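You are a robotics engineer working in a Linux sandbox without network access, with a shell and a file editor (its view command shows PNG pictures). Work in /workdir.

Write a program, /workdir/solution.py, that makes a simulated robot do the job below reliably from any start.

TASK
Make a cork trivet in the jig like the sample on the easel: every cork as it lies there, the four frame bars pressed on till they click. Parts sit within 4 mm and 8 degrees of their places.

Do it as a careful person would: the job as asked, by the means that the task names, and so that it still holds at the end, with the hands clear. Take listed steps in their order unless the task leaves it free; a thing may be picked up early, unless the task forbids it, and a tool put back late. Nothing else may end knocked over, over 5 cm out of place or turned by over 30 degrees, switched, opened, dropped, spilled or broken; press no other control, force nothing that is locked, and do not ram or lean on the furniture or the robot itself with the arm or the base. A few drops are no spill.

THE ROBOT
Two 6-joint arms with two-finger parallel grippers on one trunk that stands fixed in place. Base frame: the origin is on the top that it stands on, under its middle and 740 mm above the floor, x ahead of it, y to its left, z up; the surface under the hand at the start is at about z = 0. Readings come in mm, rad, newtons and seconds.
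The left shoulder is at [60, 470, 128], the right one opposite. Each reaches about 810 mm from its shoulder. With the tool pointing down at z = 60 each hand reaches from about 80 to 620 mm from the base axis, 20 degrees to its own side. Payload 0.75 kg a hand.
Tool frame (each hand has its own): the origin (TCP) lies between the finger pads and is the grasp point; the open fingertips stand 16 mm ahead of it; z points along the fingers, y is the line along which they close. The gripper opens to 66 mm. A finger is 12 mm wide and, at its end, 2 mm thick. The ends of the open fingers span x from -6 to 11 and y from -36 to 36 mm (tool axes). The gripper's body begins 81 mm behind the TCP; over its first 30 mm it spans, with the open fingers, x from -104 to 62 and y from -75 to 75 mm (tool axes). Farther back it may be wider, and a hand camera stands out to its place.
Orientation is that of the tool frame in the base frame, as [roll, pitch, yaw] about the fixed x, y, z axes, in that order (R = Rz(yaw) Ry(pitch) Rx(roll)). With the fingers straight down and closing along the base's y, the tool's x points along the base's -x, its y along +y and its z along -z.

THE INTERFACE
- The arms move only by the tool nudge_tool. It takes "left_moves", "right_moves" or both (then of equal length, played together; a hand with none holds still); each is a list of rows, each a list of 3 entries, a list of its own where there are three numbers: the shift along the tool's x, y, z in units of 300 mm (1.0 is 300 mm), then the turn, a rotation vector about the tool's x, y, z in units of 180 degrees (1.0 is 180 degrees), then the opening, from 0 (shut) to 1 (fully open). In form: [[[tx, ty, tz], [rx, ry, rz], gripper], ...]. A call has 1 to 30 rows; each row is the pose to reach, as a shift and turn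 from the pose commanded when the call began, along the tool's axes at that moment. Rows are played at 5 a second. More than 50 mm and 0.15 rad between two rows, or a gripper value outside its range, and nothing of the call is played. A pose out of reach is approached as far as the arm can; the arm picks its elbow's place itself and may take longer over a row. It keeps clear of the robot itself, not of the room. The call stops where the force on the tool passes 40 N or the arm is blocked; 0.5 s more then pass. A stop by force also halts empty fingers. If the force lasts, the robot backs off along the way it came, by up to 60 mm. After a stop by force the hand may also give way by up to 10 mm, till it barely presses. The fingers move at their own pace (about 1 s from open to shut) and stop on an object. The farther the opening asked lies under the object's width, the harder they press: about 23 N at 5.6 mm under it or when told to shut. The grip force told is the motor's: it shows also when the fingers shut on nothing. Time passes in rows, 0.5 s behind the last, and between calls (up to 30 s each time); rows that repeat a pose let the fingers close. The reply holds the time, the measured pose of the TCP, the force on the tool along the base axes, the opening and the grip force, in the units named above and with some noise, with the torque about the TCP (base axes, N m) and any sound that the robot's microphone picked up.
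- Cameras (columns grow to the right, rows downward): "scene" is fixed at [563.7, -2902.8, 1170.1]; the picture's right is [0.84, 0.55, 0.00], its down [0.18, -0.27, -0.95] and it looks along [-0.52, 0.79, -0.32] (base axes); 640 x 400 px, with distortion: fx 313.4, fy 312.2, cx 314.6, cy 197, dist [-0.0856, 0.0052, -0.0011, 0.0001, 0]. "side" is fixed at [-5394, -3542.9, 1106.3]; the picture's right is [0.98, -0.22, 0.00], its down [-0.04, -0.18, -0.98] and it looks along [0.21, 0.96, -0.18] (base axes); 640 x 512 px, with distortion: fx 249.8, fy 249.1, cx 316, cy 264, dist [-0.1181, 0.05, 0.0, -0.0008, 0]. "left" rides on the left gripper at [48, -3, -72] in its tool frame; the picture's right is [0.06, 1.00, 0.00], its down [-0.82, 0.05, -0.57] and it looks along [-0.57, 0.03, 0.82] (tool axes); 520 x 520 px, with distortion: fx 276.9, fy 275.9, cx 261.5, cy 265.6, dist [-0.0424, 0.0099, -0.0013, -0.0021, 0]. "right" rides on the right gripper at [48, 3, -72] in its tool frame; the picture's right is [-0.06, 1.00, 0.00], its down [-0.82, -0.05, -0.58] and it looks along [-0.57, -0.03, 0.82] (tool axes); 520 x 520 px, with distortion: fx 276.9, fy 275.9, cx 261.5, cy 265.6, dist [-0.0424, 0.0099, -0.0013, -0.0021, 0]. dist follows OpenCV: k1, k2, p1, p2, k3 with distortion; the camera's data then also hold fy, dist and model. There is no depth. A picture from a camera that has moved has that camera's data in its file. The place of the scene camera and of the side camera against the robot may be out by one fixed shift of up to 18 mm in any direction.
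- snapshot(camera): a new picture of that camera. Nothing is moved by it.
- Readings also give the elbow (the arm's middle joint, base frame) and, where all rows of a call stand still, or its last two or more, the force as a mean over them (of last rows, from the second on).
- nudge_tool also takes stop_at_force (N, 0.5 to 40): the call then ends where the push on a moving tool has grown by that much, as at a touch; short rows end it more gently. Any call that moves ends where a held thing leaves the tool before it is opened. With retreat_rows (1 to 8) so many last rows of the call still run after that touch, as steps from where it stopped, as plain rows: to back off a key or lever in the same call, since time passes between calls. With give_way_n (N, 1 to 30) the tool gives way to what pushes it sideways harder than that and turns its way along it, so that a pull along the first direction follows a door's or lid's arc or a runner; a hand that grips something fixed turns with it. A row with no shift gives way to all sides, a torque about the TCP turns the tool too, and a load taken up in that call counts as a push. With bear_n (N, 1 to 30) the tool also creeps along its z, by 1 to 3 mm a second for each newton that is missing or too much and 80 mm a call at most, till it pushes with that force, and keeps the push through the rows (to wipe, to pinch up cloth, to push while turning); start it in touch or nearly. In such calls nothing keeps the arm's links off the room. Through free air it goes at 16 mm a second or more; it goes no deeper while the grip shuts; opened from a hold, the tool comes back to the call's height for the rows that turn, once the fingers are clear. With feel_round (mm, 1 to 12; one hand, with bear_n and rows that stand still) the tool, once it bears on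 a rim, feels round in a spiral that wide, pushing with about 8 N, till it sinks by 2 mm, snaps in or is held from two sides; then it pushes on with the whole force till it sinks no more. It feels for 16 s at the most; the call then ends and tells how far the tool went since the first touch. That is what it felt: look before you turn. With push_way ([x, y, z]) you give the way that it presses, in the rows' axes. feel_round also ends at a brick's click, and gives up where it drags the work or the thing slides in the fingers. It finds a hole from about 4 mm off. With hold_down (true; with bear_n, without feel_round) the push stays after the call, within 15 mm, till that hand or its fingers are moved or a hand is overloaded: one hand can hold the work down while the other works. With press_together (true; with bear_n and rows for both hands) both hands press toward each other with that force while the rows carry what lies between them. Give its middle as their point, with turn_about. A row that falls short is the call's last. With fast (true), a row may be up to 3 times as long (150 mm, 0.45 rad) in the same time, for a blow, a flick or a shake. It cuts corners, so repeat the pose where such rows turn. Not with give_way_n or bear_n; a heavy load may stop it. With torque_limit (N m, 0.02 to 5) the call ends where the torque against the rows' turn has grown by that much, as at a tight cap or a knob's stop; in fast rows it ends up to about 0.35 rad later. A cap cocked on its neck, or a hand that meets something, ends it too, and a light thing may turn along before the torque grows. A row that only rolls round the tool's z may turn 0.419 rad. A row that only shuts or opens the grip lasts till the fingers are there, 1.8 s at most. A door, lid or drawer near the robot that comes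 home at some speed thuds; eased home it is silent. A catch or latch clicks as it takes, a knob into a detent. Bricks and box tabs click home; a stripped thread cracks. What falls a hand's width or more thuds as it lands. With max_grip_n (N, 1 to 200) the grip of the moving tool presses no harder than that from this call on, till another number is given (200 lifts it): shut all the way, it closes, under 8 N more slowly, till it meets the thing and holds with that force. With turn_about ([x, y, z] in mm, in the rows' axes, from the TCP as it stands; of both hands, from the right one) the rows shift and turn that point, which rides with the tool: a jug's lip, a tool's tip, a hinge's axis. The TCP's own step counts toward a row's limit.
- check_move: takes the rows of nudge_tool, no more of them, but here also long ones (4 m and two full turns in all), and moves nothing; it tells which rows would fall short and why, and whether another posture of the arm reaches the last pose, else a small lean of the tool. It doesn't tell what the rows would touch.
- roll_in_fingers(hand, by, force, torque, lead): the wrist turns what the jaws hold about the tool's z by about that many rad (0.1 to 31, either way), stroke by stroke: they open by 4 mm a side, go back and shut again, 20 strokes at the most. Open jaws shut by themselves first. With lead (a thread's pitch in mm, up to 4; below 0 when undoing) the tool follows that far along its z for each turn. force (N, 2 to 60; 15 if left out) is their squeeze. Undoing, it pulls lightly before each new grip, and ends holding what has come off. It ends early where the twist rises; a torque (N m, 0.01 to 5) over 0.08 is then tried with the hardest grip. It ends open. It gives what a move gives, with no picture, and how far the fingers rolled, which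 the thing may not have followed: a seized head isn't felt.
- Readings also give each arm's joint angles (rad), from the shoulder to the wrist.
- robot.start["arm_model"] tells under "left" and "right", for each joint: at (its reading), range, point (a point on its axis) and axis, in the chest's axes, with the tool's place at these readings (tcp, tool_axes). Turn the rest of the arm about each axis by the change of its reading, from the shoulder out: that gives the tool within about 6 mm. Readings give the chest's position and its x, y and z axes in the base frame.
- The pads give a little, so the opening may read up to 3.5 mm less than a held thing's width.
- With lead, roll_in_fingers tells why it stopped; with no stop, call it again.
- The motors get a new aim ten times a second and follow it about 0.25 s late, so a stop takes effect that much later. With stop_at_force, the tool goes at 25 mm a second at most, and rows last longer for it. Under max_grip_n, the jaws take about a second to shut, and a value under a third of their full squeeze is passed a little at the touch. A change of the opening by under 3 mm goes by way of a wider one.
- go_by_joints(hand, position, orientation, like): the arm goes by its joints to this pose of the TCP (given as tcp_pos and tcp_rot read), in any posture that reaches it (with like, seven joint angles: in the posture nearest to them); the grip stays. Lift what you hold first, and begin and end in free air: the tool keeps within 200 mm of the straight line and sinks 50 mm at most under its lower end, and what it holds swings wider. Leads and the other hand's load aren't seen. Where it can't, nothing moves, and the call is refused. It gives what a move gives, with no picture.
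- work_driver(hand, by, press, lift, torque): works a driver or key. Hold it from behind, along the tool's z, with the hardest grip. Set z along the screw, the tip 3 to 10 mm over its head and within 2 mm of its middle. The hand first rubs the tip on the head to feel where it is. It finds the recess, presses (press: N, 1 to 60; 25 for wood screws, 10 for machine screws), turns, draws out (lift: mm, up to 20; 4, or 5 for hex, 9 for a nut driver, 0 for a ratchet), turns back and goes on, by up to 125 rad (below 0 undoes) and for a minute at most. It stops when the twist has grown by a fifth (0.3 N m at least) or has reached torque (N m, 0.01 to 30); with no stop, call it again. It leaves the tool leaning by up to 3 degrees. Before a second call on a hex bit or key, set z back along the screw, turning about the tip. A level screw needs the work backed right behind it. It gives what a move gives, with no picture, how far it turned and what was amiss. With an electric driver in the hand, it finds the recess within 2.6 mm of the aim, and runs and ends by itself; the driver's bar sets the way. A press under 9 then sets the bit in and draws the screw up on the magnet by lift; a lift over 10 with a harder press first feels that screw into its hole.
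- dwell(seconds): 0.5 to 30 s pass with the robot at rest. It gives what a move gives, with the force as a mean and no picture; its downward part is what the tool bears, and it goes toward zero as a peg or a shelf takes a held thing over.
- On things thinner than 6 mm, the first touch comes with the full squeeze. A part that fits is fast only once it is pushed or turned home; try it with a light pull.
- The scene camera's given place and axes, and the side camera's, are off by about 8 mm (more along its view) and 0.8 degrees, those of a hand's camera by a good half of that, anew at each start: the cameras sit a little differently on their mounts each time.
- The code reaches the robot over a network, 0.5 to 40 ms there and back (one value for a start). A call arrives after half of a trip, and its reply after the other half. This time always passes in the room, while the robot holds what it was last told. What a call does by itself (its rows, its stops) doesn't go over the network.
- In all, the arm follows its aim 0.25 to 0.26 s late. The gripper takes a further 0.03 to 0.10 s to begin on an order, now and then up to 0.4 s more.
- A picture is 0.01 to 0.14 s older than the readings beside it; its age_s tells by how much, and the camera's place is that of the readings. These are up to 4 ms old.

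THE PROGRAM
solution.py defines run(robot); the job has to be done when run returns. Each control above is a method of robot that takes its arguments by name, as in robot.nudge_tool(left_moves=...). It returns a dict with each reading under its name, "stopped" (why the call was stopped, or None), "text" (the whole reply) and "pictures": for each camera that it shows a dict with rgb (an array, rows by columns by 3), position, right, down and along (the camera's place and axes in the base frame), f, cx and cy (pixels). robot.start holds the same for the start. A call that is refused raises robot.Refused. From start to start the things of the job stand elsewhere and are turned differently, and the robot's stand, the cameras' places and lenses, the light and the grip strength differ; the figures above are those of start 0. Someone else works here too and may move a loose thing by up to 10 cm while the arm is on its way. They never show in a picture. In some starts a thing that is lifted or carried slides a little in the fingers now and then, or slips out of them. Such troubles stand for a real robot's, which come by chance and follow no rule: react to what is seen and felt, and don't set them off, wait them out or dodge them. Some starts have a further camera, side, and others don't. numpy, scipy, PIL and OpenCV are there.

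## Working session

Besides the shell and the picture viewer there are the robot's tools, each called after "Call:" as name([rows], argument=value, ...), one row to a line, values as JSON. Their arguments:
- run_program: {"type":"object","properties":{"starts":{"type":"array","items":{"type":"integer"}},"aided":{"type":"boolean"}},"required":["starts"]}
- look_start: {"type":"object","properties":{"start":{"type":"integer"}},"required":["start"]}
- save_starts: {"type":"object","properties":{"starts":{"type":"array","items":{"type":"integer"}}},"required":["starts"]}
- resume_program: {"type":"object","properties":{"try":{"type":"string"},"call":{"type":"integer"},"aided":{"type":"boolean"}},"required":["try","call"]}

Start 0 reads:
clock: 0.0
left_tcp_pos: [331.7, 125.1, 209.0]
left_tcp_rot: [3.129, -0.009, 3.142]
left_ft_force: [0.4, -0.3, 0.3]
left_ft_torque: [-0.01, 0.01, 0.02]
left_opening: 65.7
left_finger_force: 0.1
left_joint angles: [0.904, 0.288, 0.0, 1.25, 0.0, 1.62, 0.902]
left_elbow: [148.5, 357.7, 398.0]
right_tcp_pos: [335.5, -112.2, 208.9]
right_tcp_rot: [-3.131, -0.011, -3.14]
right_ft_force: [1.3, 0.3, 0.5]
right_ft_torque: [-0.04, 0.05, 0.01]
right_opening: 65.9
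right_finger_force: 0.0
right_joint angles: [0.915, 0.335, 0.0, 1.178, 0.002, 1.642, 0.911]
right_elbow: [155.0, -347.2, 392.8]
chest position: [-0.1, 0.0, 127.9]
chest axes: [[1.0, -0.0002, 0.0], [0.0002, 1.0, 0.0], [0.0, 0.0, 1.0]]
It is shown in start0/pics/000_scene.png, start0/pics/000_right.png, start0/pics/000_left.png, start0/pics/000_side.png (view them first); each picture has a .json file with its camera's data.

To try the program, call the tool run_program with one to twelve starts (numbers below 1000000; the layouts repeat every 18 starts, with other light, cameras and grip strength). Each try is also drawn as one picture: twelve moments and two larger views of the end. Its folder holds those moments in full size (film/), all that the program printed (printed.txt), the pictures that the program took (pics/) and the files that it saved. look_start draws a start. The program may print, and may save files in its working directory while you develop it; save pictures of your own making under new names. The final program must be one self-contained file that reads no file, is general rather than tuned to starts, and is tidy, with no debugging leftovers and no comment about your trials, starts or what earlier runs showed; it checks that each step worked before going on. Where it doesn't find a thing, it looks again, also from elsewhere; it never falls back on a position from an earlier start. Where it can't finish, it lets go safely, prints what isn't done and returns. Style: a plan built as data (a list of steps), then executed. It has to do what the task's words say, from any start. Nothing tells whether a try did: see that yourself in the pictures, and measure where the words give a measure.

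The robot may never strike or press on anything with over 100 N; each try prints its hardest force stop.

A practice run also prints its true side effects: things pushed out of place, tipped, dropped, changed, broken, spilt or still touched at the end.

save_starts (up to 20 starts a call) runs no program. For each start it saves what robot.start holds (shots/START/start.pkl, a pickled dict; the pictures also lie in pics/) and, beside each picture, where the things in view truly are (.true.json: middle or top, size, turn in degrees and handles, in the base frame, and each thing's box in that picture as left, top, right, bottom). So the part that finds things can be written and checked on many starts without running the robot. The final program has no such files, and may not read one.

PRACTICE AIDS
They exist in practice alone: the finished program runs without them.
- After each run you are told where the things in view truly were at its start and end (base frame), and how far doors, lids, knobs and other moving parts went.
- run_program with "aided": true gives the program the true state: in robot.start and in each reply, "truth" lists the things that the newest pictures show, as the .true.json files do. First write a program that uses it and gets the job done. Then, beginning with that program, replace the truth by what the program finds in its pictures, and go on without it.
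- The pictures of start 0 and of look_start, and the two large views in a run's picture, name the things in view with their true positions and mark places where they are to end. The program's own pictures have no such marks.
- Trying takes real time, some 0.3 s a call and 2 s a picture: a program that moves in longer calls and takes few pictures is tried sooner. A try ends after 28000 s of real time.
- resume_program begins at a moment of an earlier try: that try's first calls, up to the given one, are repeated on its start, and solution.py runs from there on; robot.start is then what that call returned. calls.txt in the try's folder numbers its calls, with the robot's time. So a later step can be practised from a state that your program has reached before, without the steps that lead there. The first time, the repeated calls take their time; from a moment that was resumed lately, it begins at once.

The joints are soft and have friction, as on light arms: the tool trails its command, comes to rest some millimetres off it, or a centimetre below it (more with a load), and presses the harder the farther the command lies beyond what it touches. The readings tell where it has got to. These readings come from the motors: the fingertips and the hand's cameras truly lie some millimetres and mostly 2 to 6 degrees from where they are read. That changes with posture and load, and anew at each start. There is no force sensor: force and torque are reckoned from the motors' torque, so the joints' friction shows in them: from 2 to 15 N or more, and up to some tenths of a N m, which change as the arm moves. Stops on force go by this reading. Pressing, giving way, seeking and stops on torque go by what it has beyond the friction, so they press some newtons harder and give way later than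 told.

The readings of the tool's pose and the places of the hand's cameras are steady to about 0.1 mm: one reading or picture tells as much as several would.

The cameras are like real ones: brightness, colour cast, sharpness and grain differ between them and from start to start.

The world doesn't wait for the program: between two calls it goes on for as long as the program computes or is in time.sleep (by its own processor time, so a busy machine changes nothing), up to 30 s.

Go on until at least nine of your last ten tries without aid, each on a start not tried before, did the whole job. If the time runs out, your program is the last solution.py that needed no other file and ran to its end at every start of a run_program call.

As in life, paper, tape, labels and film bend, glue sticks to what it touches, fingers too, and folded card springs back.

```bash
cd /workdir; ls -laR . | head -50; cat start0/pics/*.json; nproc; python3 -c "import numpy, scipy, cv2; print(numpy.__version__, scipy.__version__, cv2.__version__)"
```

```text
.:
total 16
drwxr-xr-x  4 agent agent 4096 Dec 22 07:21 .
drwxr-xr-x 22 root  root  4096 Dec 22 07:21 ..
drwxr-xr-x  2 agent agent 4096 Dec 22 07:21 pics
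drwxr-xr-x  3 agent agent 4096 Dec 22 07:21 start0

./pics:
total 8
drwxr-xr-x 2 agent agent 4096 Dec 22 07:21 .
drwxr-xr-x 4 agent agent 4096 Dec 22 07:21 ..

./start0:
total 12
drwxr-xr-x 3 agent agent 4096 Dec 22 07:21 .
drwxr-xr-x 4 agent agent 4096 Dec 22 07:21 ..
drwxr-xr-x 2 agent agent 4096 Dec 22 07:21 pics

./start0/pics:
total 1424
drwxr-xr-x 2 agent agent   4096 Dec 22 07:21 .
drwxr-xr-x 3 agent agent   4096 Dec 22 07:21 ..
-rw-r--r-- 1 agent agent    271 Jan  1  1970 000_left.json
-rw-r--r-- 1 agent agent 325201 Jan  1  1970 000_left.png
-rw-r--r-- 1 agent agent    278 Jan  1  1970 000_right.json
-rw-r--r-- 1 agent agent 310535 Jan  1  1970 000_right.png
-rw-r--r-- 1 agent agent    274 Jan  1  1970 000_scene.json
-rw-r--r-- 1 agent agent 375534 Jan  1  1970 000_scene.png
-rw-r--r-- 1 agent agent    273 Jan  1  1970 000_side.json
-rw-r--r-- 1 agent agent 414915 Jan  1  1970 000_side.png
{"position": [284.4, 121.7, 280.8], "right": [-0.059, 0.9982, 0.0128], "down": [0.822, 0.0412, 0.568], "along": [0.5665, 0.044, -0.8229], "f": 276.9, "cx": 261.5, "cy": 265.6, "fy": 275.9, "dist": [-0.0424, 0.0099, -0.0013, -0.0021, 0], "model": "radial", "age_s": 0.047}{"position": [289.2, -108.6, 281.1], "right": [0.0584, 0.9982, -0.0106], "down": [0.8228, -0.0421, 0.5667], "along": [0.5653, -0.0418, -0.8239], "f": 276.9, "cx": 261.5, "cy": 265.6, "fy": 275.9, "dist": [-0.0424, 0.0099, -0.0013, -0.0021, 0], "model": "radial", "age_s": 0.034}{"position": [563.7, -2902.8, 1170.1], "right": [0.8352, 0.55, 0.0], "down": [0.1755, -0.2666, -0.9477], "along": [-0.5212, 0.7915, -0.3192], "f": 313.4, "cx": 314.6, "cy": 197.0, "fy": 312.2, "dist": [-0.0856, 0.0052, -0.0011, 0.0001, 0], "model": "radial", "age_s": 0.039}{"position": [-5394.0, -3542.9, 1106.3], "right": [0.9763, -0.2166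, 0.0], "down": [-0.0398, -0.1794, -0.983], "along": [0.2129, 0.9596, -0.1838], "f": 249.8, "cx": 316.0, "cy": 264.0, "fy": 249.1, "dist": [-0.1181, 0.05, 0.0, -0.0008, 0], "model": "radial", "age_s": 0.042}2
2.3.5 1.16.1 4.12.0
```

View /workdir/start0/pics/000_scene.png

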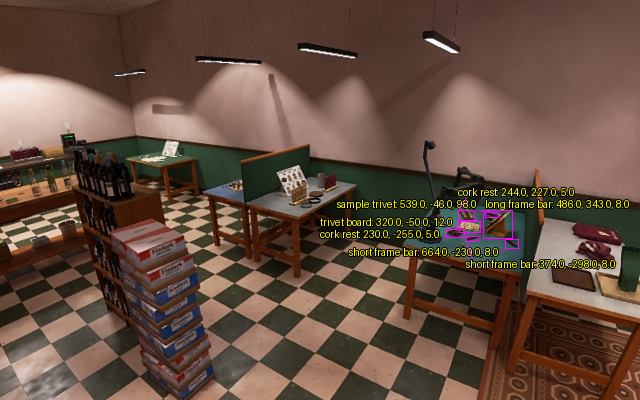

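View /workdir/start0/pics/000_right.png

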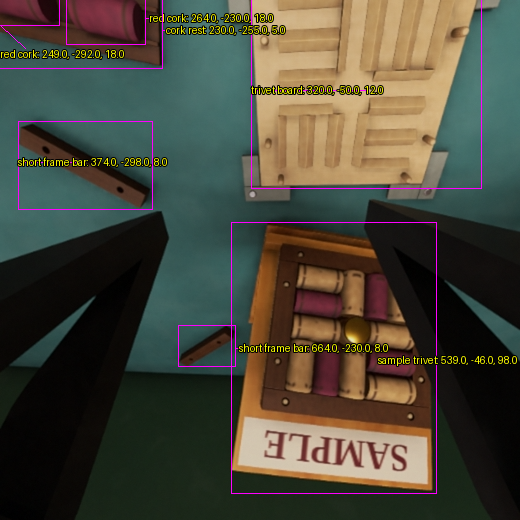

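View /workdir/start0/pics/000_left.png

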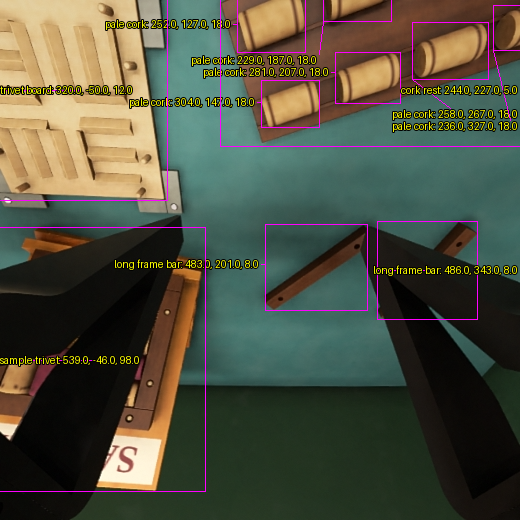

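View /workdir/start0/pics/000_side.png

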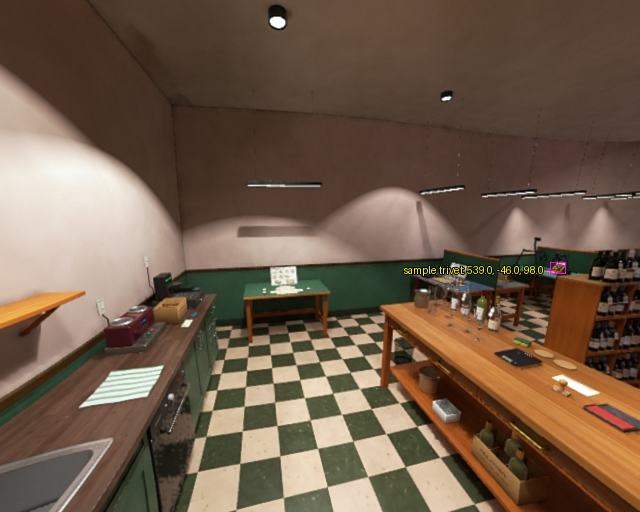

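Call:
save_starts(starts=[0,1,2,3,4,5,6,7,8,9,10,11,12,13,14,15,16,17])

```text
shots/0: start.pkl, pics/000_scene.true.json, pics/000_right.true.json, pics/000_left.true.json, pics/000_side.true.json
shots/1: start.pkl, pics/000_scene.true.json, pics/000_right.true.json, pics/000_left.true.json
shots/2: start.pkl, pics/000_scene.true.json, pics/000_right.true.json, pics/000_left.true.json, pics/000_side.true.json
shots/3: start.pkl, pics/000_scene.true.json, pics/000_right.true.json, pics/000_left.true.json, pics/000_side.true.json
shots/4: start.pkl, pics/000_scene.true.json, pics/000_right.true.json, pics/000_left.true.json, pics/000_side.true.json
shots/5: start.pkl, pics/000_scene.true.json, pics/000_right.true.json, pics/000_left.true.json, pics/000_side.true.json
shots/6: start.pkl, pics/000_scene.true.json, pics/000_right.true.json, pics/000_left.true.json, pics/000_side.true.json
shots/7: start.pkl, pics/000_scene.true.json, pics/000_right.true.json, pics/000_left.true.json, pics/000_side.true.json
shots/8: start.pkl, pics/000_scene.true.json, pics/000_right.true.json, pics/000_left.true.json, pics/000_side.true.json
shots/9: start.pkl, pics/000_scene.true.json, pics/000_right.true.json, pics/000_left.true.json, pics/000_side.true.json
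shots/10: start.pkl, pics/000_scene.true.json, pics/000_right.true.json, pics/000_left.true.json, pics/000_side.true.json
shots/11: start.pkl, pics/000_scene.true.json, pics/000_right.true.json, pics/000_left.true.json, pics/000_side.true.json
shots/12: start.pkl, pics/000_scene.true.json, pics/000_right.true.json, pics/000_left.true.json, pics/000_side.true.json
shots/13: start.pkl, pics/000_scene.true.json, pics/000_right.true.json, pics/000_left.true.json, pics/000_side.true.json
shots/14: start.pkl, pics/000_scene.true.json, pics/000_right.true.json, pics/000_left.true.json, pics/000_side.true.json
shots/15: start.pkl, pics/000_scene.true.json, pics/000_right.true.json, pics/000_left.true.json, pics/000_side.true.json
shots/16: start.pkl, pics/000_scene.true.json, pics/000_right.true.json, pics/000_left.true.json, pics/000_side.true.json
shots/17: start.pkl, pics/000_scene.true.json, pics/000_right.true.json, pics/000_left.true.json
```

```bash
cd /workdir; ls shots/0 shots/0/pics; cat shots/0/pics/000_right.true.json; echo; cat shots/0/pics/000_left.true.json; echo;  cat shots/0/pics/000_scene.true.json; python3 -c "
import pickle
d=pickle.load(open('shots/0/start.pkl','rb'))
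for k,v in d.items():
    if k=='pictures':
        for c,p in v.items(): print(c,{a:(b if a!='rgb' else b.shape) for a,b in p.items()})
    else: print(k,':',v)
"
```

```text
shots/0:
pics
start.pkl

shots/0/pics:
000_left.json
000_left.png
000_left.true.json
000_right.json
000_right.png
000_right.true.json
000_scene.json
000_scene.png
000_scene.true.json
000_side.json
000_side.png
000_side.true.json
{"time_s": 0.0, "things": [{"name": "pale cork", "centre": [304.0, 147.0, 18.0], "size": [24.0, 24.0, 44.0], "yaw": 21.0, "tilt": 90, "foot_top_z": [5.0, 30.0]}, {"name": "red cork", "centre": [249.0, -292.0, 18.0], "size": [24.0, 24.0, 44.0], "yaw": -13.0, "tilt": 90, "foot_top_z": [5.0, 30.0], "box": [-8, -3, 59, 25]}, {"name": "pale cork", "centre": [281.0, 207.0, 18.0], "size": [24.0, 24.0, 44.0], "yaw": 21.0, "tilt": 90, "foot_top_z": [5.0, 30.0]}, {"name": "pale cork", "centre": [258.0, 267.0, 18.0], "size": [24.0, 24.0, 44.0], "yaw": 21.0, "tilt": 90, "foot_top_z": [5.0, 30.0]}, {"name": "red cork", "centre": [264.0, -230.0, 18.0], "size": [24.0, 24.0, 44.0], "yaw": -13.0, "tilt": 90, "foot_top_z": [5.0, 30.0], "box": [66, -4, 145, 44]}, {"name": "pale cork", "centre": [236.0, 327.0, 18.0], "size": [24.0, 24.0, 44.0], "yaw": 21.0, "tilt": 90, "foot_top_z": [5.0, 30.0]}, {"name": "pale cork", "centre": [252.0, 127.0, 18.0], "size": [24.0, 24.0, 44.0], "yaw": 21.0, "tilt": 90, "foot_top_z": [5.0, 30.0]}, {"name": "pale cork", "centre": [229.0, 187.0, 18.0], "size": [24.0, 24.0, 44.0], "yaw": 21.0, "tilt": 90, "foot_top_z": [5.0, 30.0]}, {"name": "long frame bar", "centre": [486.0, 343.0, 8.0], "size": [156.0, 18.0, 16.0], "yaw": -20.0, "tilt": 0, "foot_top_z": [0.0, 16.0]}, {"name": "long frame bar", "centre": [483.0, 201.0, 8.0], "size": [156.0, 18.0, 16.0], "yaw": 137.0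, "tilt": 0, "foot_top_z": [0.0, 16.0]}, {"name": "short frame bar", "centre": [664.0, -230.0, 8.0], "size": [18.0, 119.0, 16.0], "yaw": -138.0, "tilt": 0, "foot_top_z": [0.0, 16.0], "box": [178, 325, 235, 366]}, {"name": "short frame bar", "centre": [374.0, -298.0, 8.0], "size": [18.0, 119.0, 16.0], "yaw": -35.0, "tilt": 0, "foot_top_z": [0.0, 16.0], "box": [18, 121, 152, 209]}, {"name": "trivet board", "centre": [320.0, -50.0, 12.0], "size": [156.0, 156.0, 23.0], "yaw": -90.0, "tilt": 0, "foot_top_z": [0.0, 23.0], "box": [251, -5, 481, 188]}, {"name": "sample trivet", "centre": [539.0, -46.0, 98.0], "size": [190.0, 169.0, 196.0], "yaw": -101.0, "tilt": 0, "foot_top_z": [0.0, 196.0], "box": [231, 222, 436, 493]}, {"name": "cork rest", "centre": [244.0, 227.0, 5.0], "size": [256.0, 104.0, 9.0], "yaw": -69.0, "tilt": 0, "foot_top_z": [0.0, 9.0]}, {"name": "cork rest", "centre": [230.0, -255.0, 5.0], "size": [128.0, 104.0, 9.0], "yaw": -103.0, "tilt": 0, "foot_top_z": [0.0, 9.0], "box": [-9, -4, 162, 68]}]}
{"time_s": 0.0, "things": [{"name": "pale cork", "centre": [304.0, 147.0, 18.0], "size": [24.0, 24.0, 44.0], "yaw": 21.0, "tilt": 90, "foot_top_z": [5.0, 30.0], "box": [261, 80, 319, 127]}, {"name": "red cork", "centre": [249.0, -292.0, 18.0], "size": [24.0, 24.0, 44.0], "yaw": -13.0, "tilt": 90, "foot_top_z": [5.0, 30.0]}, {"name": "pale cork", "centre": [281.0, 207.0, 18.0], "size": [24.0, 24.0, 44.0], "yaw": 21.0, "tilt": 90, "foot_top_z": [5.0, 30.0], "box": [335, 52, 400, 103]}, {"name": "pale cork", "centre": [258.0, 267.0, 18.0], "size": [24.0, 24.0, 44.0], "yaw": 21.0, "tilt": 90, "foot_top_z": [5.0, 30.0], "box": [412, 22, 488, 79]}, {"name": "red cork", "centre": [264.0, -230.0, 18.0], "size": [24.0, 24.0, 44.0], "yaw": -13.0, "tilt": 90, "foot_top_z": [5.0, 30.0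]}, {"name": "pale cork", "centre": [236.0, 327.0, 18.0], "size": [24.0, 24.0, 44.0], "yaw": 21.0, "tilt": 90, "foot_top_z": [5.0, 30.0], "box": [493, 5, 527, 50]}, {"name": "pale cork", "centre": [252.0, 127.0, 18.0], "size": [24.0, 24.0, 44.0], "yaw": 21.0, "tilt": 90, "foot_top_z": [5.0, 30.0], "box": [237, -5, 305, 52]}, {"name": "pale cork", "centre": [229.0, 187.0, 18.0], "size": [24.0, 24.0, 44.0], "yaw": 21.0, "tilt": 90, "foot_top_z": [5.0, 30.0], "box": [323, -4, 391, 21]}, {"name": "long frame bar", "centre": [486.0, 343.0, 8.0], "size": [156.0, 18.0, 16.0], "yaw": -20.0, "tilt": 0, "foot_top_z": [0.0, 16.0], "box": [377, 221, 477, 319]}, {"name": "long frame bar", "centre": [483.0, 201.0, 8.0], "size": [156.0, 18.0, 16.0], "yaw": 137.0, "tilt": 0, "foot_top_z": [0.0, 16.0], "box": [265, 224, 367, 310]}, {"name": "short frame bar", "centre": [664.0, -230.0, 8.0], "size": [18.0, 119.0, 16.0], "yaw": -138.0, "tilt": 0, "foot_top_z": [0.0, 16.0]}, {"name": "short frame bar", "centre": [374.0, -298.0, 8.0], "size": [18.0, 119.0, 16.0], "yaw": -35.0, "tilt": 0, "foot_top_z": [0.0, 16.0]}, {"name": "trivet board", "centre": [320.0, -50.0, 12.0], "size": [156.0, 156.0, 23.0], "yaw": -90.0, "tilt": 0, "foot_top_z": [0.0, 23.0], "box": [-10, -4, 167, 200]}, {"name": "sample trivet", "centre": [539.0, -46.0, 98.0], "size": [190.0, 169.0, 196.0], "yaw": -101.0, "tilt": 0, "foot_top_z": [0.0, 196.0], "box": [-10, 227, 205, 491]}, {"name": "cork rest", "centre": [244.0, 227.0, 5.0], "size": [256.0, 104.0, 9.0], "yaw": -69.0, "tilt": 0, "foot_top_z": [0.0, 9.0], "box": [220, -5, 529, 146]}, {"name": "cork rest", "centre": [230.0, -255.0, 5.0], "size": [128.0, 104.0, 9.0], "yaw": -103.0, "tilt": 0, "foot_top_z": [0.0, 9.0]}]}
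{"time_s": 0.0, "things": [{"name": "pale cork", "centre": [304.0, 147.0, 18.0], "size": [24.0, 24.0, 44.0], "yaw": 21.0, "tilt": 90, "foot_top_z": [5.0, 30.0]}, {"name": "red cork", "centre": [249.0, -292.0, 18.0], "size": [24.0, 24.0, 44.0], "yaw": -13.0, "tilt": 90, "foot_top_z": [5.0, 30.0]}, {"name": "pale cork", "centre": [281.0, 207.0, 18.0], "size": [24.0, 24.0, 44.0], "yaw": 21.0, "tilt": 90, "foot_top_z": [5.0, 30.0]}, {"name": "pale cork", "centre": [258.0, 267.0, 18.0], "size": [24.0, 24.0, 44.0], "yaw": 21.0, "tilt": 90, "foot_top_z": [5.0, 30.0]}, {"name": "red cork", "centre": [264.0, -230.0, 18.0], "size": [24.0, 24.0, 44.0], "yaw": -13.0, "tilt": 90, "foot_top_z": [5.0, 30.0]}, {"name": "pale cork", "centre": [236.0, 327.0, 18.0], "size": [24.0, 24.0, 44.0], "yaw": 21.0, "tilt": 90, "foot_top_z": [5.0, 30.0]}, {"name": "pale cork", "centre": [252.0, 127.0, 18.0], "size": [24.0, 24.0, 44.0], "yaw": 21.0, "tilt": 90, "foot_top_z": [5.0, 30.0]}, {"name": "pale cork", "centre": [229.0, 187.0, 18.0], "size": [24.0, 24.0, 44.0], "yaw": 21.0, "tilt": 90, "foot_top_z": [5.0, 30.0]}, {"name": "long frame bar", "centre": [486.0, 343.0, 8.0], "size": [156.0, 18.0, 16.0], "yaw": -20.0, "tilt": 0, "foot_top_z": [0.0, 16.0], "box": [485, 212, 498, 217]}, {"name": "long frame bar", "centre": [483.0, 201.0, 8.0], "size": [156.0, 18.0, 16.0], "yaw": 137.0, "tilt": 0, "foot_top_z": [0.0, 16.0]}, {"name": "short frame bar", "centre": [664.0, -230.0, 8.0], "size": [18.0, 119.0, 16.0], "yaw": -138.0, "tilt": 0, "foot_top_z": [0.0, 16.0], "box": [505, 239, 518, 248]}, {"name": "short frame bar", "centre": [374.0, -298.0, 8.0], "size": [18.0, 119.0, 16.0], "yaw": -35.0, "tilt": 0, "foot_top_z": [0.0, 16.0], "box": [466, 236, 478, 241]}, {"name": "trivet board", "centre": [320.0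, -50.0, 12.0], "size": [156.0, 156.0, 23.0], "yaw": -90.0, "tilt": 0, "foot_top_z": [0.0, 23.0], "box": [459, 221, 480, 232]}, {"name": "sample trivet", "centre": [539.0, -46.0, 98.0], "size": [190.0, 169.0, 196.0], "yaw": -101.0, "tilt": 0, "foot_top_z": [0.0, 196.0], "box": [483, 210, 512, 238]}, {"name": "cork rest", "centre": [244.0, 227.0, 5.0], "size": [256.0, 104.0, 9.0], "yaw": -69.0, "tilt": 0, "foot_top_z": [0.0, 9.0], "box": [458, 210, 474, 220]}, {"name": "cork rest", "centre": [230.0, -255.0, 5.0], "size": [128.0, 104.0, 9.0], "yaw": -103.0, "tilt": 0, "foot_top_z": [0.0, 9.0], "box": [446, 229, 464, 237]}]}stopped : None
text : clock: 0.0
left_tcp_pos: [331.7, 125.1, 209.0]
left_tcp_rot: [3.129, -0.009, 3.142]
left_ft_force: [0.4, -0.3, 0.3]
left_ft_torque: [-0.01, 0.01, 0.02]
left_opening: 65.7
left_finger_force: 0.1
left_joint angles: [0.904, 0.288, 0.0, 1.25, 0.0, 1.62, 0.902]
left_elbow: [148.5, 357.7, 398.0]
right_tcp_pos: [335.5, -112.2, 208.9]
right_tcp_rot: [-3.131, -0.011, -3.14]
right_ft_force: [1.3, 0.3, 0.5]
right_ft_torque: [-0.04, 0.05, 0.01]
right_opening: 65.9
right_finger_force: 0.0
right_joint angles: [0.915, 0.335, 0.0, 1.178, 0.002, 1.642, 0.911]
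right_elbow: [155.0, -347.2, 392.8]
chest position: [-0.1, 0.0, 127.9]
chest axes: [[1.0, -0.0002, 0.0], [0.0002, 1.0, 0.0], [0.0, 0.0, 1.0]]
clock : 0.0
left_tcp_pos : [331.7, 125.1, 209.0]
left_tcp_rot : [3.129, -0.009, 3.142]
left_ft_force : [0.4, -0.3, 0.3]
left_ft_torque : [-0.01, 0.01, 0.02]
left_opening : 65.7
left_finger_force : 0.1
left_joint angles : [0.904, 0.288, 0.0, 1.25, 0.0, 1.62, 0.902]
left_elbow : [148.5, 357.7, 398.0]
right_tcp_pos : [335.5, -112.2, 208.9]
right_tcp_rot : [-3.131, -0.011, -3.14]
right_ft_force : [1.3, 0.3, 0.5]
right_ft_torque : [-0.04, 0.05, 0.01]
right_opening : 65.9
right_finger_force : 0.0
right_joint angles : [0.915, 0.335, 0.0, 1.178, 0.002, 1.642, 0.911]
right_elbow : [155.0, -347.2, 392.8]
chest position : [-0.1, 0.0, 127.9]
chest axes : [[1.0, -0.0002, 0.0], [0.0002, 1.0, 0.0], [0.0, 0.0, 1.0]]
scene {'position': array([  563.7, -2902.8,  1170.1]), 'right': array([0.8352, 0.55  , 0.    ]), 'down': array([ 0.1755, -0.2666, -0.9477]), 'along': array([-0.5212,  0.7915, -0.3192]), 'f': 313.4, 'cx': 314.6, 'cy': 197.0, 'fy': 312.2, 'dist': array([-0.0856,  0.0052, -0.0011,  0.0001,  0.    ]), 'model': 'radial', 'age_s': 0.039, 'rgb': (400, 640, 3)}
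right {'position': array([ 289.2, -108.6,  281.1]), 'right': array([ 0.0584,  0.9982, -0.0106]), 'down': array([ 0.8228, -0.0421,  0.5667]), 'along': array([ 0.5653, -0.0418, -0.8239]), 'f': 276.9, 'cx': 261.5, 'cy': 265.6, 'fy': 275.9, 'dist': array([-0.0424,  0.0099, -0.0013, -0.0021,  0.    ]), 'model': 'radial', 'age_s': 0.034, 'rgb': (520, 520, 3)}
left {'position': array([284.4, 121.7, 280.8]), 'right': array([-0.059 ,  0.9982,  0.0128]), 'down': array([0.822 , 0.0412, 0.568 ]), 'along': array([ 0.5665,  0.044 , -0.8229]), 'f': 276.9, 'cx': 261.5, 'cy': 265.6, 'fy': 275.9, 'dist': array([-0.0424,  0.0099, -0.0013, -0.0021,  0.    ]), 'model': 'radial', 'age_s': 0.047, 'rgb': (520, 520, 3)}
side {'position': array([-5394. , -3542.9,  1106.3]), 'right': array([ 0.9763, -0.2166,  0.    ]), 'down': array([-0.0398, -0.1794, -0.983 ]), 'along': array([ 0.2129,  0.9596, -0.1838]), 'f': 249.8, 'cx': 316.0, 'cy': 264.0, 'fy': 249.1, 'dist': array([-0.1181,  0.05  ,  0.    , -0.0008,  0.    ]), 'model': 'radial', 'age_s': 0.042, 'rgb': (512, 640, 3)}
arm_model : {'left': {'at': [0.90391, 0.28763, 0.0, 1.25018, 0.00035, 1.61932, 0.90251], 'range': [[-3.05433, 3.05433], [-1.81514, 1.22173], [0.0, 0.0], [0.03491, 3.10669], [-3.05433, 3.05433], [-1.8326, 2.19911], [-3.05433, 3.05433]], 'point': [[60.0, 470.0, -48.0], [60.0, 470.0, 0.0], [60.0, 470.0, 0.0], [148.0, 358.3, 270.8], [271.6, 201.2, 277.4], [333.4, 122.7, 280.7], [332.4, 123.9, 176.0]], 'axis': [[0.0, 0.0, -1.0], [0.7857, 0.6186, 0.0], [0.0, 0.0, 0.0], [0.7857, 0.6186, 0.0], [-0.6182, 0.7853, -0.0331], [0.7857, 0.6186, -0.0003], [0.0098, -0.012, 0.9999]], 'slides': [False, False, False, False, False, False, False], 'tcp': [331.5, 125.1, 81.0], 'tool_axes': [[-1.0, 0.0005, 0.009], [0.0006, 0.9999, 0.012], [-0.009, 0.012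, -0.9999]]}, 'right': {'at': [0.91385, 0.3358, 0.0, 1.17845, 0.00262, 1.64183, 0.91176], 'range': [[-3.05433, 3.05433], [-1.81514, 1.22173], [0.0, 0.0], [0.03491, 3.10669], [-3.05433, 3.05433], [-1.8326, 2.19911], [-3.05433, 3.05433]], 'point': [[60.0, -470.0, -48.0], [60.0, -470.0, 0.0], [60.0, -470.0, 0.0], [154.7, -347.2, 263.7], [276.7, -189.1, 274.9], [337.6, -110.0, 280.6], [336.5, -111.1, 175.9]], 'axis': [[0.0, 0.0, 1.0], [-0.7919, 0.6107, 0.0], [0.0, 0.0, 0.0], [-0.7919, 0.6107, 0.0], [0.6097, 0.7906, 0.0565], [-0.7919, 0.6106, 0.0026], [-0.011, -0.01, -0.9999]], 'slides': [False, False, False, False, False, False, False], 'tcp': [335.5, -112.0, 80.9], 'tool_axes': [[-0.9999, -0.0015, 0.0102], [-0.0016, 0.9999, -0.01], [-0.0102, -0.01, -0.9999]]}}
```

```bash
cd /workdir; cat > montage.py <<'E'
import sys, cv2, numpy as np
def montage(paths, out, cols=4, size=None, labels=None):
    ims=[cv2.imread(p) if isinstance(p,str) else p for p in paths]
    if size: ims=[cv2.resize(i,(size,int(size*i.shape[0]/i.shape[1])),interpolation=cv2.INTER_AREA if size<i.shape[1] else cv2.INTER_CUBIC) for i in ims]
    h=max(i.shape[0] for i in ims); w=max(i.shape[1] for i in ims)
    rows=(len(ims)+cols-1)//cols
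    M=np.zeros((rows*h,cols*w,3),np.uint8)
    for k,i in enumerate(ims):
        i=i.copy()
        if labels: cv2.putText(i,str(labels[k]),(4,16),0,0.5,(0,255,255),1)
        M[k//cols*h:k//cols*h+i.shape[0],k%cols*w:k%cols*w+i.shape[1]]=i
    cv2.imwrite(out,M)
E
mkdir -p v; python3 -c "
from montage import *
for b in range(3):
    ps=[];lb=[]
    for s in range(b*6,b*6+6):
        ps+=[f'shots/{s}/pics/000_right.png',f'shots/{s}/pics/000_left.png'];lb+=[f'{s}R',f'{s}L']
    montage(ps,f'v/m{b}.png',4,440,lb)
"
python3 - <<'E'
import json,glob,pickle
for s in range(18):
    T={}
    for f in glob.glob(f'shots/{s}/pics/*.true.json'):
        for t in json.load(open(f))['things']:
            T[(t['name'],tuple(t['centre']))]=t
    d=pickle.load(open(f'shots/{s}/start.pkl','rb'))
    print('---',s,d['left_tcp_pos'],d['right_tcp_pos'], d['chest position'], d['arm_model']['left']['point'][0])
    for k,t in sorted(T.items()):
        if 'cork' in k[0] and 'rest' not in k[0]: continue
        print('  ',t['name'],t['centre'],t['size'],t['yaw'])
    print('   corks',[(t['name'][0],t['centre'][:2],t['yaw']) for k,t in sorted(T.items()) if 'cork' in k[0] and 'rest' not in k[0]])
E
```

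```text
--- 0 [331.7, 125.1, 209.0] [335.5, -112.2, 208.9] [-0.1, 0.0, 127.9] [60.0, 470.0, -48.0]
   cork rest [230.0, -255.0, 5.0] [128.0, 104.0, 9.0] -103.0
   cork rest [244.0, 227.0, 5.0] [256.0, 104.0, 9.0] -69.0
   long frame bar [483.0, 201.0, 8.0] [156.0, 18.0, 16.0] 137.0
   long frame bar [486.0, 343.0, 8.0] [156.0, 18.0, 16.0] -20.0
   sample trivet [539.0, -46.0, 98.0] [190.0, 169.0, 196.0] -101.0
   short frame bar [374.0, -298.0, 8.0] [18.0, 119.0, 16.0] -35.0
   short frame bar [664.0, -230.0, 8.0] [18.0, 119.0, 16.0] -138.0
   trivet board [320.0, -50.0, 12.0] [156.0, 156.0, 23.0] -90.0
   corks [('p', [229.0, 187.0], 21.0), ('p', [236.0, 327.0], 21.0), ('p', [252.0, 127.0], 21.0), ('p', [258.0, 267.0], 21.0), ('p', [281.0, 207.0], 21.0), ('p', [304.0, 147.0], 21.0), ('r', [249.0, -292.0], -13.0), ('r', [264.0, -230.0], -13.0)]
--- 1 [333.7, 364.8, 275.0] [289.9, -7.5, 208.1] [-0.1, -0.2, 127.9] [60.0, 470.0, -48.0]
   long frame bar [38.0, 219.0, 8.0] [156.0, 18.0, 16.0] -69.0
   long frame bar [513.0, 277.0, 8.0] [156.0, 18.0, 16.0] 55.0
   short frame bar [424.0, -141.0, 8.0] [18.0, 119.0, 16.0] -66.0
   corks [('g', [222.0, -360.0], 152.0), ('p', [295.0, 438.0], 2.0), ('p', [298.0, 374.0], 2.0), ('p', [300.0, 310.0], 2.0), ('p', [302.0, 246.0], 2.0), ('p', [351.0, 440.0], 2.0), ('p', [354.0, 376.0], 2.0), ('p', [356.0, 312.0], 2.0), ('p', [358.0, 248.0], 2.0), ('r', [169.0, -158.0], 40.0), ('r', [210.0, -207.0], 40.0), ('r', [212.0, -122.0], 40.0), ('r', [253.0, -172.0], 40.0)]
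--- 2 [299.9, 292.2, 327.3] [289.8, -3.6, 208.3] [0.1, -0.1, 128.0] [60.0, 470.0, -48.0]
   long frame bar [430.0, 445.0, 8.0] [156.0, 18.0, 16.0] -109.0
   long frame bar [472.0, 269.0, 8.0] [156.0, 18.0, 16.0] 65.0
   short frame bar [352.0, -150.0, 8.0] [18.0, 119.0, 16.0] 12.0
   corks [('g', [155.0, -314.0], -134.0), ('p', [206.0, 427.0], 0.0), ('p', [207.0, 235.0], 0.0), ('p', [207.0, 299.0], 0.0), ('p', [207.0, 363.0], 0.0), ('p', [262.0, 427.0], 0.0), ('p', [263.0, 235.0], 0.0), ('p', [263.0, 299.0], 0.0), ('p', [263.0, 363.0], 0.0), ('r', [203.0, -112.0], 19.0), ('r', [224.0, -173.0], 19.0), ('r', [256.0, -94.0], 19.0), ('r', [277.0, -154.0], 19.0)]
--- 3 [302.0, 434.3, 270.4] [395.7, -469.9, 204.7] [0.1, 0.1, 127.9] [60.0, 470.0, -48.0]
   long frame bar [345.0, 438.0, 8.0] [156.0, 18.0, 16.0] -93.0
   long frame bar [532.0, 349.0, 8.0] [156.0, 18.0, 16.0] 59.0
   short frame bar [355.0, -47.0, 8.0] [18.0, 119.0, 16.0] -85.0
   corks [('g', [112.0, 66.0], 77.0), ('p', [178.0, 293.0], -7.0), ('p', [186.0, 356.0], -7.0), ('p', [194.0, 420.0], -7.0), ('p', [202.0, 483.0], -7.0), ('p', [233.0, 286.0], -7.0), ('p', [241.0, 349.0], -7.0), ('p', [249.0, 413.0], -7.0), ('p', [258.0, 476.0], -7.0), ('r', [284.0, -183.0], -31.0), ('r', [317.0, -128.0], -31.0), ('r', [332.0, -212.0], -31.0), ('r', [365.0, -157.0], -31.0)]
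--- 4 [323.2, 315.4, 293.2] [290.4, 13.5, 194.1] [-0.0, 0.1, 127.9] [60.0, 470.0, -48.0]
   long frame bar [526.0, 364.0, 8.0] [156.0, 18.0, 16.0] -96.0
   short frame bar [528.0, -276.0, 8.0] [18.0, 119.0, 16.0] 132.0
   trivet board [320.0, 50.0, 12.0] [156.0, 156.0, 23.0] -90.0
   corks [('g', [181.0, 17.0], 7.0), ('p', [280.0, 256.0], -5.0), ('p', [286.0, 320.0], -5.0), ('p', [292.0, 383.0], -5.0), ('p', [298.0, 447.0], -5.0), ('p', [336.0, 251.0], -5.0), ('p', [342.0, 315.0], -5.0), ('p', [348.0, 378.0], -5.0), ('p', [353.0, 442.0], -5.0), ('r', [340.0, -235.0], -20.0), ('r', [361.0, -175.0], -20.0), ('r', [392.0, -254.0], -20.0), ('r', [414.0, -194.0], -20.0)]
--- 5 [283.3, 308.4, 304.5] [290.0, -9.7, 228.7] [-0.1, 0.0, 128.2] [60.0, 470.0, -48.0]
   long frame bar [395.0, 338.0, 8.0] [156.0, 18.0, 16.0] 105.0
   long frame bar [557.0, 301.0, 8.0] [156.0, 18.0, 16.0] -156.0
   short frame bar [422.0, -326.0, 8.0] [18.0, 119.0, 16.0] 1.0
   short frame bar [488.0, -151.0, 8.0] [18.0, 119.0, 16.0] -128.0
   corks [('p', [226.0, 432.0], 11.0), ('p', [238.0, 369.0], 11.0), ('p', [250.0, 306.0], 11.0), ('p', [262.0, 243.0], 11.0), ('p', [281.0, 442.0], 11.0), ('p', [293.0, 379.0], 11.0), ('p', [305.0, 317.0], 11.0), ('p', [317.0, 254.0], 11.0), ('r', [163.0, -204.0], -28.0), ('r', [193.0, -147.0], -28.0), ('r', [213.0, -230.0], -28.0), ('r', [242.0, -173.0], -28.0)]
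--- 6 [280.2, 217.1, 305.0] [289.8, 2.0, 207.9] [-0.0, -0.1, 128.2] [60.0, 470.0, -48.0]
   long frame bar [529.0, 404.0, 8.0] [156.0, 18.0, 16.0] -109.0
   long frame bar [547.0, 242.0, 8.0] [156.0, 18.0, 16.0] -2.0
   short frame bar [362.0, -95.0, 8.0] [18.0, 119.0, 16.0] 110.0
   corks [('g', [450.0, -386.0], -95.0), ('p', [239.0, 253.0], -24.0), ('p', [266.0, 312.0], -24.0), ('p', [290.0, 230.0], -24.0), ('p', [292.0, 370.0], -24.0), ('p', [317.0, 289.0], -24.0), ('p', [318.0, 428.0], -24.0), ('p', [343.0, 347.0], -24.0), ('p', [369.0, 405.0], -24.0), ('r', [338.0, -176.0], 3.0), ('r', [342.0, -239.0], 3.0), ('r', [394.0, -172.0], 3.0), ('r', [398.0, -236.0], 3.0)]
--- 7 [329.5, 352.8, 268.7] [395.7, -469.7, 204.5] [-0.1, 0.0, 128.1] [60.0, 470.0, -48.0]
   long frame bar [423.0, 400.0, 8.0] [156.0, 18.0, 16.0] -112.0
   long frame bar [588.0, 373.0, 8.0] [156.0, 18.0, 16.0] 155.0
   short frame bar [515.0, -179.0, 8.0] [18.0, 119.0, 16.0] 180.0
   corks [('g', [441.0, -186.0], -145.0), ('p', [224.0, 490.0], 8.0), ('p', [233.0, 427.0], 8.0), ('p', [242.0, 363.0], 8.0), ('p', [251.0, 300.0], 8.0), ('p', [280.0, 498.0], 8.0), ('p', [289.0, 435.0], 8.0), ('p', [298.0, 371.0], 8.0), ('p', [307.0, 308.0], 8.0), ('r', [293.0, -183.0], -21.0), ('r', [316.0, -124.0], -21.0), ('r', [346.0, -203.0], -21.0), ('r', [369.0, -144.0], -21.0)]
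--- 8 [358.6, 215.7, 235.3] [347.5, -66.3, 208.3] [-0.0, -0.0, 127.8] [60.0, 470.0, -48.0]
   cork rest [196.0, 246.0, 5.0] [256.0, 104.0, 9.0] -92.0
   cork rest [262.0, -247.0, 5.0] [128.0, 104.0, 9.0] -80.0
   long frame bar [377.0, 302.0, 8.0] [156.0, 18.0, 16.0] -76.0
   long frame bar [500.0, 236.0, 8.0] [156.0, 18.0, 16.0] 153.0
   sample trivet [518.0, -108.0, 98.0] [190.0, 169.0, 196.0] -88.0
   short frame bar [397.0, -306.0, 8.0] [18.0, 119.0, 16.0] 50.0
   short frame bar [517.0, -281.0, 8.0] [18.0, 119.0, 16.0] 46.0
   trivet board [270.0, 0.0, 12.0] [156.0, 156.0, 23.0] -90.0
   corks [('r', [228.0, -220.0], 10.0), ('r', [239.0, -283.0], 10.0), ('r', [283.0, -210.0], 10.0), ('r', [294.0, -273.0], 10.0)]
--- 9 [406.7, 340.3, 210.2] [352.7, -33.3, 208.5] [0.1, -0.0, 128.1] [60.0, 470.0, -48.0]
   cork rest [242.0, 319.0, 5.0] [256.0, 104.0, 9.0] -106.0
   cork rest [290.0, -178.0, 5.0] [128.0, 104.0, 9.0] -99.0
   long frame bar [430.0, 329.0, 8.0] [156.0, 18.0, 16.0] -85.0
   long frame bar [569.0, 235.0, 8.0] [156.0, 18.0, 16.0] 168.0
   sample trivet [520.0, 63.0, 98.0] [190.0, 169.0, 196.0] -88.0
   short frame bar [554.0, -162.0, 8.0] [18.0, 119.0, 16.0] 90.0
   trivet board [320.0, 50.0, 12.0] [156.0, 156.0, 23.0] -90.0
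   corks [('g', [465.0, -70.0], 34.0), ('r', [257.0, -205.0], -9.0), ('r', [267.0, -142.0], -9.0), ('r', [312.0, -214.0], -9.0), ('r', [322.0, -151.0], -9.0)]
--- 10 [382.2, 170.0, 210.0] [326.0, -137.8, 209.5] [0.1, 0.1, 127.8] [60.0, 470.0, -48.0]
   long frame bar [462.0, 293.0, 8.0] [156.0, 18.0, 16.0] -157.0
   long frame bar [578.0, 142.0, 8.0] [156.0, 18.0, 16.0] -2.0
   short frame bar [131.0, -277.0, 8.0] [18.0, 119.0, 16.0] -133.0
   corks [('g', [484.0, -396.0], 129.0), ('p', [245.0, 336.0], 4.0), ('p', [250.0, 273.0], 4.0), ('p', [255.0, 209.0], 4.0), ('p', [260.0, 145.0], 4.0), ('p', [301.0, 341.0], 4.0), ('p', [306.0, 277.0], 4.0), ('p', [311.0, 213.0], 4.0), ('p', [316.0, 149.0], 4.0), ('r', [315.0, -258.0], 1.0), ('r', [316.0, -322.0], 1.0), ('r', [371.0, -258.0], 1.0), ('r', [372.0, -322.0], 1.0)]
--- 11 [327.2, 136.3, 209.6] [272.3, -99.9, 261.8] [-0.1, -0.0, 127.9] [60.0, 470.0, -48.0]
   cork rest [222.0, 212.0, 5.0] [256.0, 104.0, 9.0] -98.0
   long frame bar [405.0, 261.0, 8.0] [156.0, 18.0, 16.0] -103.0
   long frame bar [469.0, 278.0, 8.0] [156.0, 18.0, 16.0] 90.0
   short frame bar [403.0, -405.0, 8.0] [18.0, 119.0, 16.0] -9.0
   short frame bar [541.0, -242.0, 8.0] [18.0, 119.0, 16.0] -14.0
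   trivet board [320.0, -50.0, 12.0] [156.0, 156.0, 23.0] -90.0
   corks [('g', [612.0, -315.0], 61.0), ('p', [180.0, 120.0], -8.0), ('p', [236.0, 113.0], -8.0), ('p', [244.0, 176.0], -8.0), ('p', [253.0, 240.0], -8.0), ('p', [262.0, 303.0], -8.0), ('r', [281.0, -260.0], 4.0), ('r', [286.0, -324.0], 4.0), ('r', [337.0, -256.0], 4.0), ('r', [342.0, -320.0], 4.0)]
--- 12 [294.9, 196.9, 301.3] [344.2, -83.2, 208.5] [0.1, -0.2, 128.0] [60.0, 470.0, -48.0]
   cork rest [176.0, -197.0, 5.0] [128.0, 104.0, 9.0] -112.0
   cork rest [205.0, 256.0, 5.0] [256.0, 104.0, 9.0] -110.0
   long frame bar [398.0, 186.0, 8.0] [156.0, 18.0, 16.0] 6.0
   long frame bar [407.0, 363.0, 8.0] [156.0, 18.0, 16.0] 94.0
   sample trivet [445.0, -7.0, 98.0] [190.0, 169.0, 196.0] -101.0
   short frame bar [284.0, -359.0, 8.0] [18.0, 119.0, 16.0] 113.0
   short frame bar [358.0, -204.0, 8.0] [18.0, 119.0, 16.0] 110.0
   trivet board [220.0, 0.0, 12.0] [156.0, 156.0, 23.0] -90.0
   corks [('p', [167.0, 236.0], -20.0), ('p', [190.0, 296.0], -20.0), ('p', [197.0, 156.0], -20.0), ('p', [212.0, 356.0], -20.0), ('p', [220.0, 216.0], -20.0), ('p', [242.0, 276.0], -20.0), ('p', [264.0, 336.0], -20.0)]
--- 13 [349.1, 345.1, 302.8] [352.7, -32.4, 208.0] [0.0, -0.2, 128.0] [60.0, 470.0, -48.0]
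   long frame bar [469.0, 230.0, 8.0] [156.0, 18.0, 16.0] -56.0
   long frame bar [603.0, 350.0, 8.0] [156.0, 18.0, 16.0] 15.0
   short frame bar [295.0, -352.0, 8.0] [18.0, 119.0, 16.0] -118.0
   corks [('g', [491.0, -158.0], 60.0), ('p', [238.0, 245.0], -11.0), ('p', [250.0, 307.0], -11.0), ('p', [263.0, 370.0], -11.0), ('p', [275.0, 433.0], -11.0), ('p', [293.0, 234.0], -11.0), ('p', [305.0, 297.0], -11.0), ('p', [318.0, 359.0], -11.0), ('p', [330.0, 422.0], -11.0), ('r', [333.0, -197.0], 21.0), ('r', [355.0, -257.0], 21.0), ('r', [385.0, -178.0], 21.0), ('r', [408.0, -238.0], 21.0)]
--- 14 [425.9, 279.9, 210.3] [340.7, -96.9, 208.7] [0.1, 0.1, 128.0] [60.0, 470.0, -48.0]
   cork rest [226.0, -245.0, 5.0] [128.0, 104.0, 9.0] -106.0
   cork rest [311.0, 245.0, 5.0] [256.0, 104.0, 9.0] -86.0
   long frame bar [413.0, 225.0, 8.0] [156.0, 18.0, 16.0] -86.0
   long frame bar [622.0, 214.0, 8.0] [156.0, 18.0, 16.0] 136.0
   sample trivet [575.0, 10.0, 98.0] [190.0, 169.0, 196.0] -81.0
   short frame bar [399.0, -413.0, 8.0] [18.0, 119.0, 16.0] -39.0
   short frame bar [554.0, -215.0, 8.0] [18.0, 119.0, 16.0] 179.0
   trivet board [320.0, 0.0, 12.0] [156.0, 156.0, 23.0] -90.0
   corks [('g', [369.0, -161.0], -42.0), ('p', [332.0, 343.0], 4.0), ('p', [336.0, 279.0], 4.0), ('p', [341.0, 215.0], 4.0), ('p', [345.0, 151.0], 4.0), ('r', [243.0, -284.0], -16.0), ('r', [261.0, -222.0], -16.0)]
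--- 15 [382.1, 324.3, 236.3] [289.2, -25.5, 231.8] [-0.0, 0.0, 128.0] [60.0, 470.0, -48.0]
   long frame bar [503.0, 288.0, 8.0] [156.0, 18.0, 16.0] -56.0
   long frame bar [622.0, 223.0, 8.0] [156.0, 18.0, 16.0] 76.0
   short frame bar [229.0, -376.0, 8.0] [18.0, 119.0, 16.0] 0.0
   corks [('g', [344.0, -309.0], -90.0), ('p', [280.0, 265.0], -14.0), ('p', [296.0, 327.0], -14.0), ('p', [311.0, 389.0], -14.0), ('p', [326.0, 451.0], -14.0), ('p', [335.0, 251.0], -14.0), ('p', [350.0, 313.0], -14.0), ('p', [365.0, 376.0], -14.0), ('p', [381.0, 438.0], -14.0), ('r', [171.0, -201.0], -9.0), ('r', [181.0, -138.0], -9.0), ('r', [226.0, -210.0], -9.0), ('r', [236.0, -147.0], -9.0)]
--- 16 [334.4, 252.2, 267.5] [353.3, -32.2, 207.9] [-0.1, -0.1, 127.8] [60.0, 470.0, -48.0]
   long frame bar [498.0, 373.0, 8.0] [156.0, 18.0, 16.0] -110.0
   long frame bar [567.0, 318.0, 8.0] [156.0, 18.0, 16.0] -88.0
   short frame bar [498.0, -171.0, 8.0] [18.0, 119.0, 16.0] -98.0
   short frame bar [578.0, -74.0, 8.0] [18.0, 119.0, 16.0] 108.0
   corks [('p', [253.0, 420.0], 15.0), ('p', [270.0, 358.0], 15.0), ('p', [287.0, 296.0], 15.0), ('p', [303.0, 234.0], 15.0), ('p', [307.0, 434.0], 15.0), ('p', [324.0, 373.0], 15.0), ('p', [341.0, 311.0], 15.0), ('p', [357.0, 249.0], 15.0), ('r', [284.0, -131.0], -29.0), ('r', [315.0, -75.0], -29.0), ('r', [333.0, -158.0], -29.0), ('r', [364.0, -102.0], -29.0)]
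--- 17 [362.6, 304.3, 259.0] [348.7, -60.5, 208.2] [-0.0, 0.1, 127.9] [60.0, 470.0, -48.0]
   long frame bar [349.0, 326.0, 8.0] [156.0, 18.0, 16.0] 91.0
   long frame bar [547.0, 249.0, 8.0] [156.0, 18.0, 16.0] 93.0
   short frame bar [304.0, -425.0, 8.0] [18.0, 119.0, 16.0] -92.0
   corks [('g', [206.0, -151.0], 44.0), ('p', [196.0, 395.0], 9.0), ('p', [206.0, 332.0], 9.0), ('p', [216.0, 269.0], 9.0), ('p', [225.0, 205.0], 9.0), ('p', [251.0, 404.0], 9.0), ('p', [261.0, 340.0], 9.0), ('p', [271.0, 277.0], 9.0), ('p', [281.0, 214.0], 9.0), ('r', [252.0, -285.0], -33.0), ('r', [287.0, -232.0], -33.0), ('r', [299.0, -316.0], -33.0), ('r', [334.0, -263.0], -33.0)]
```

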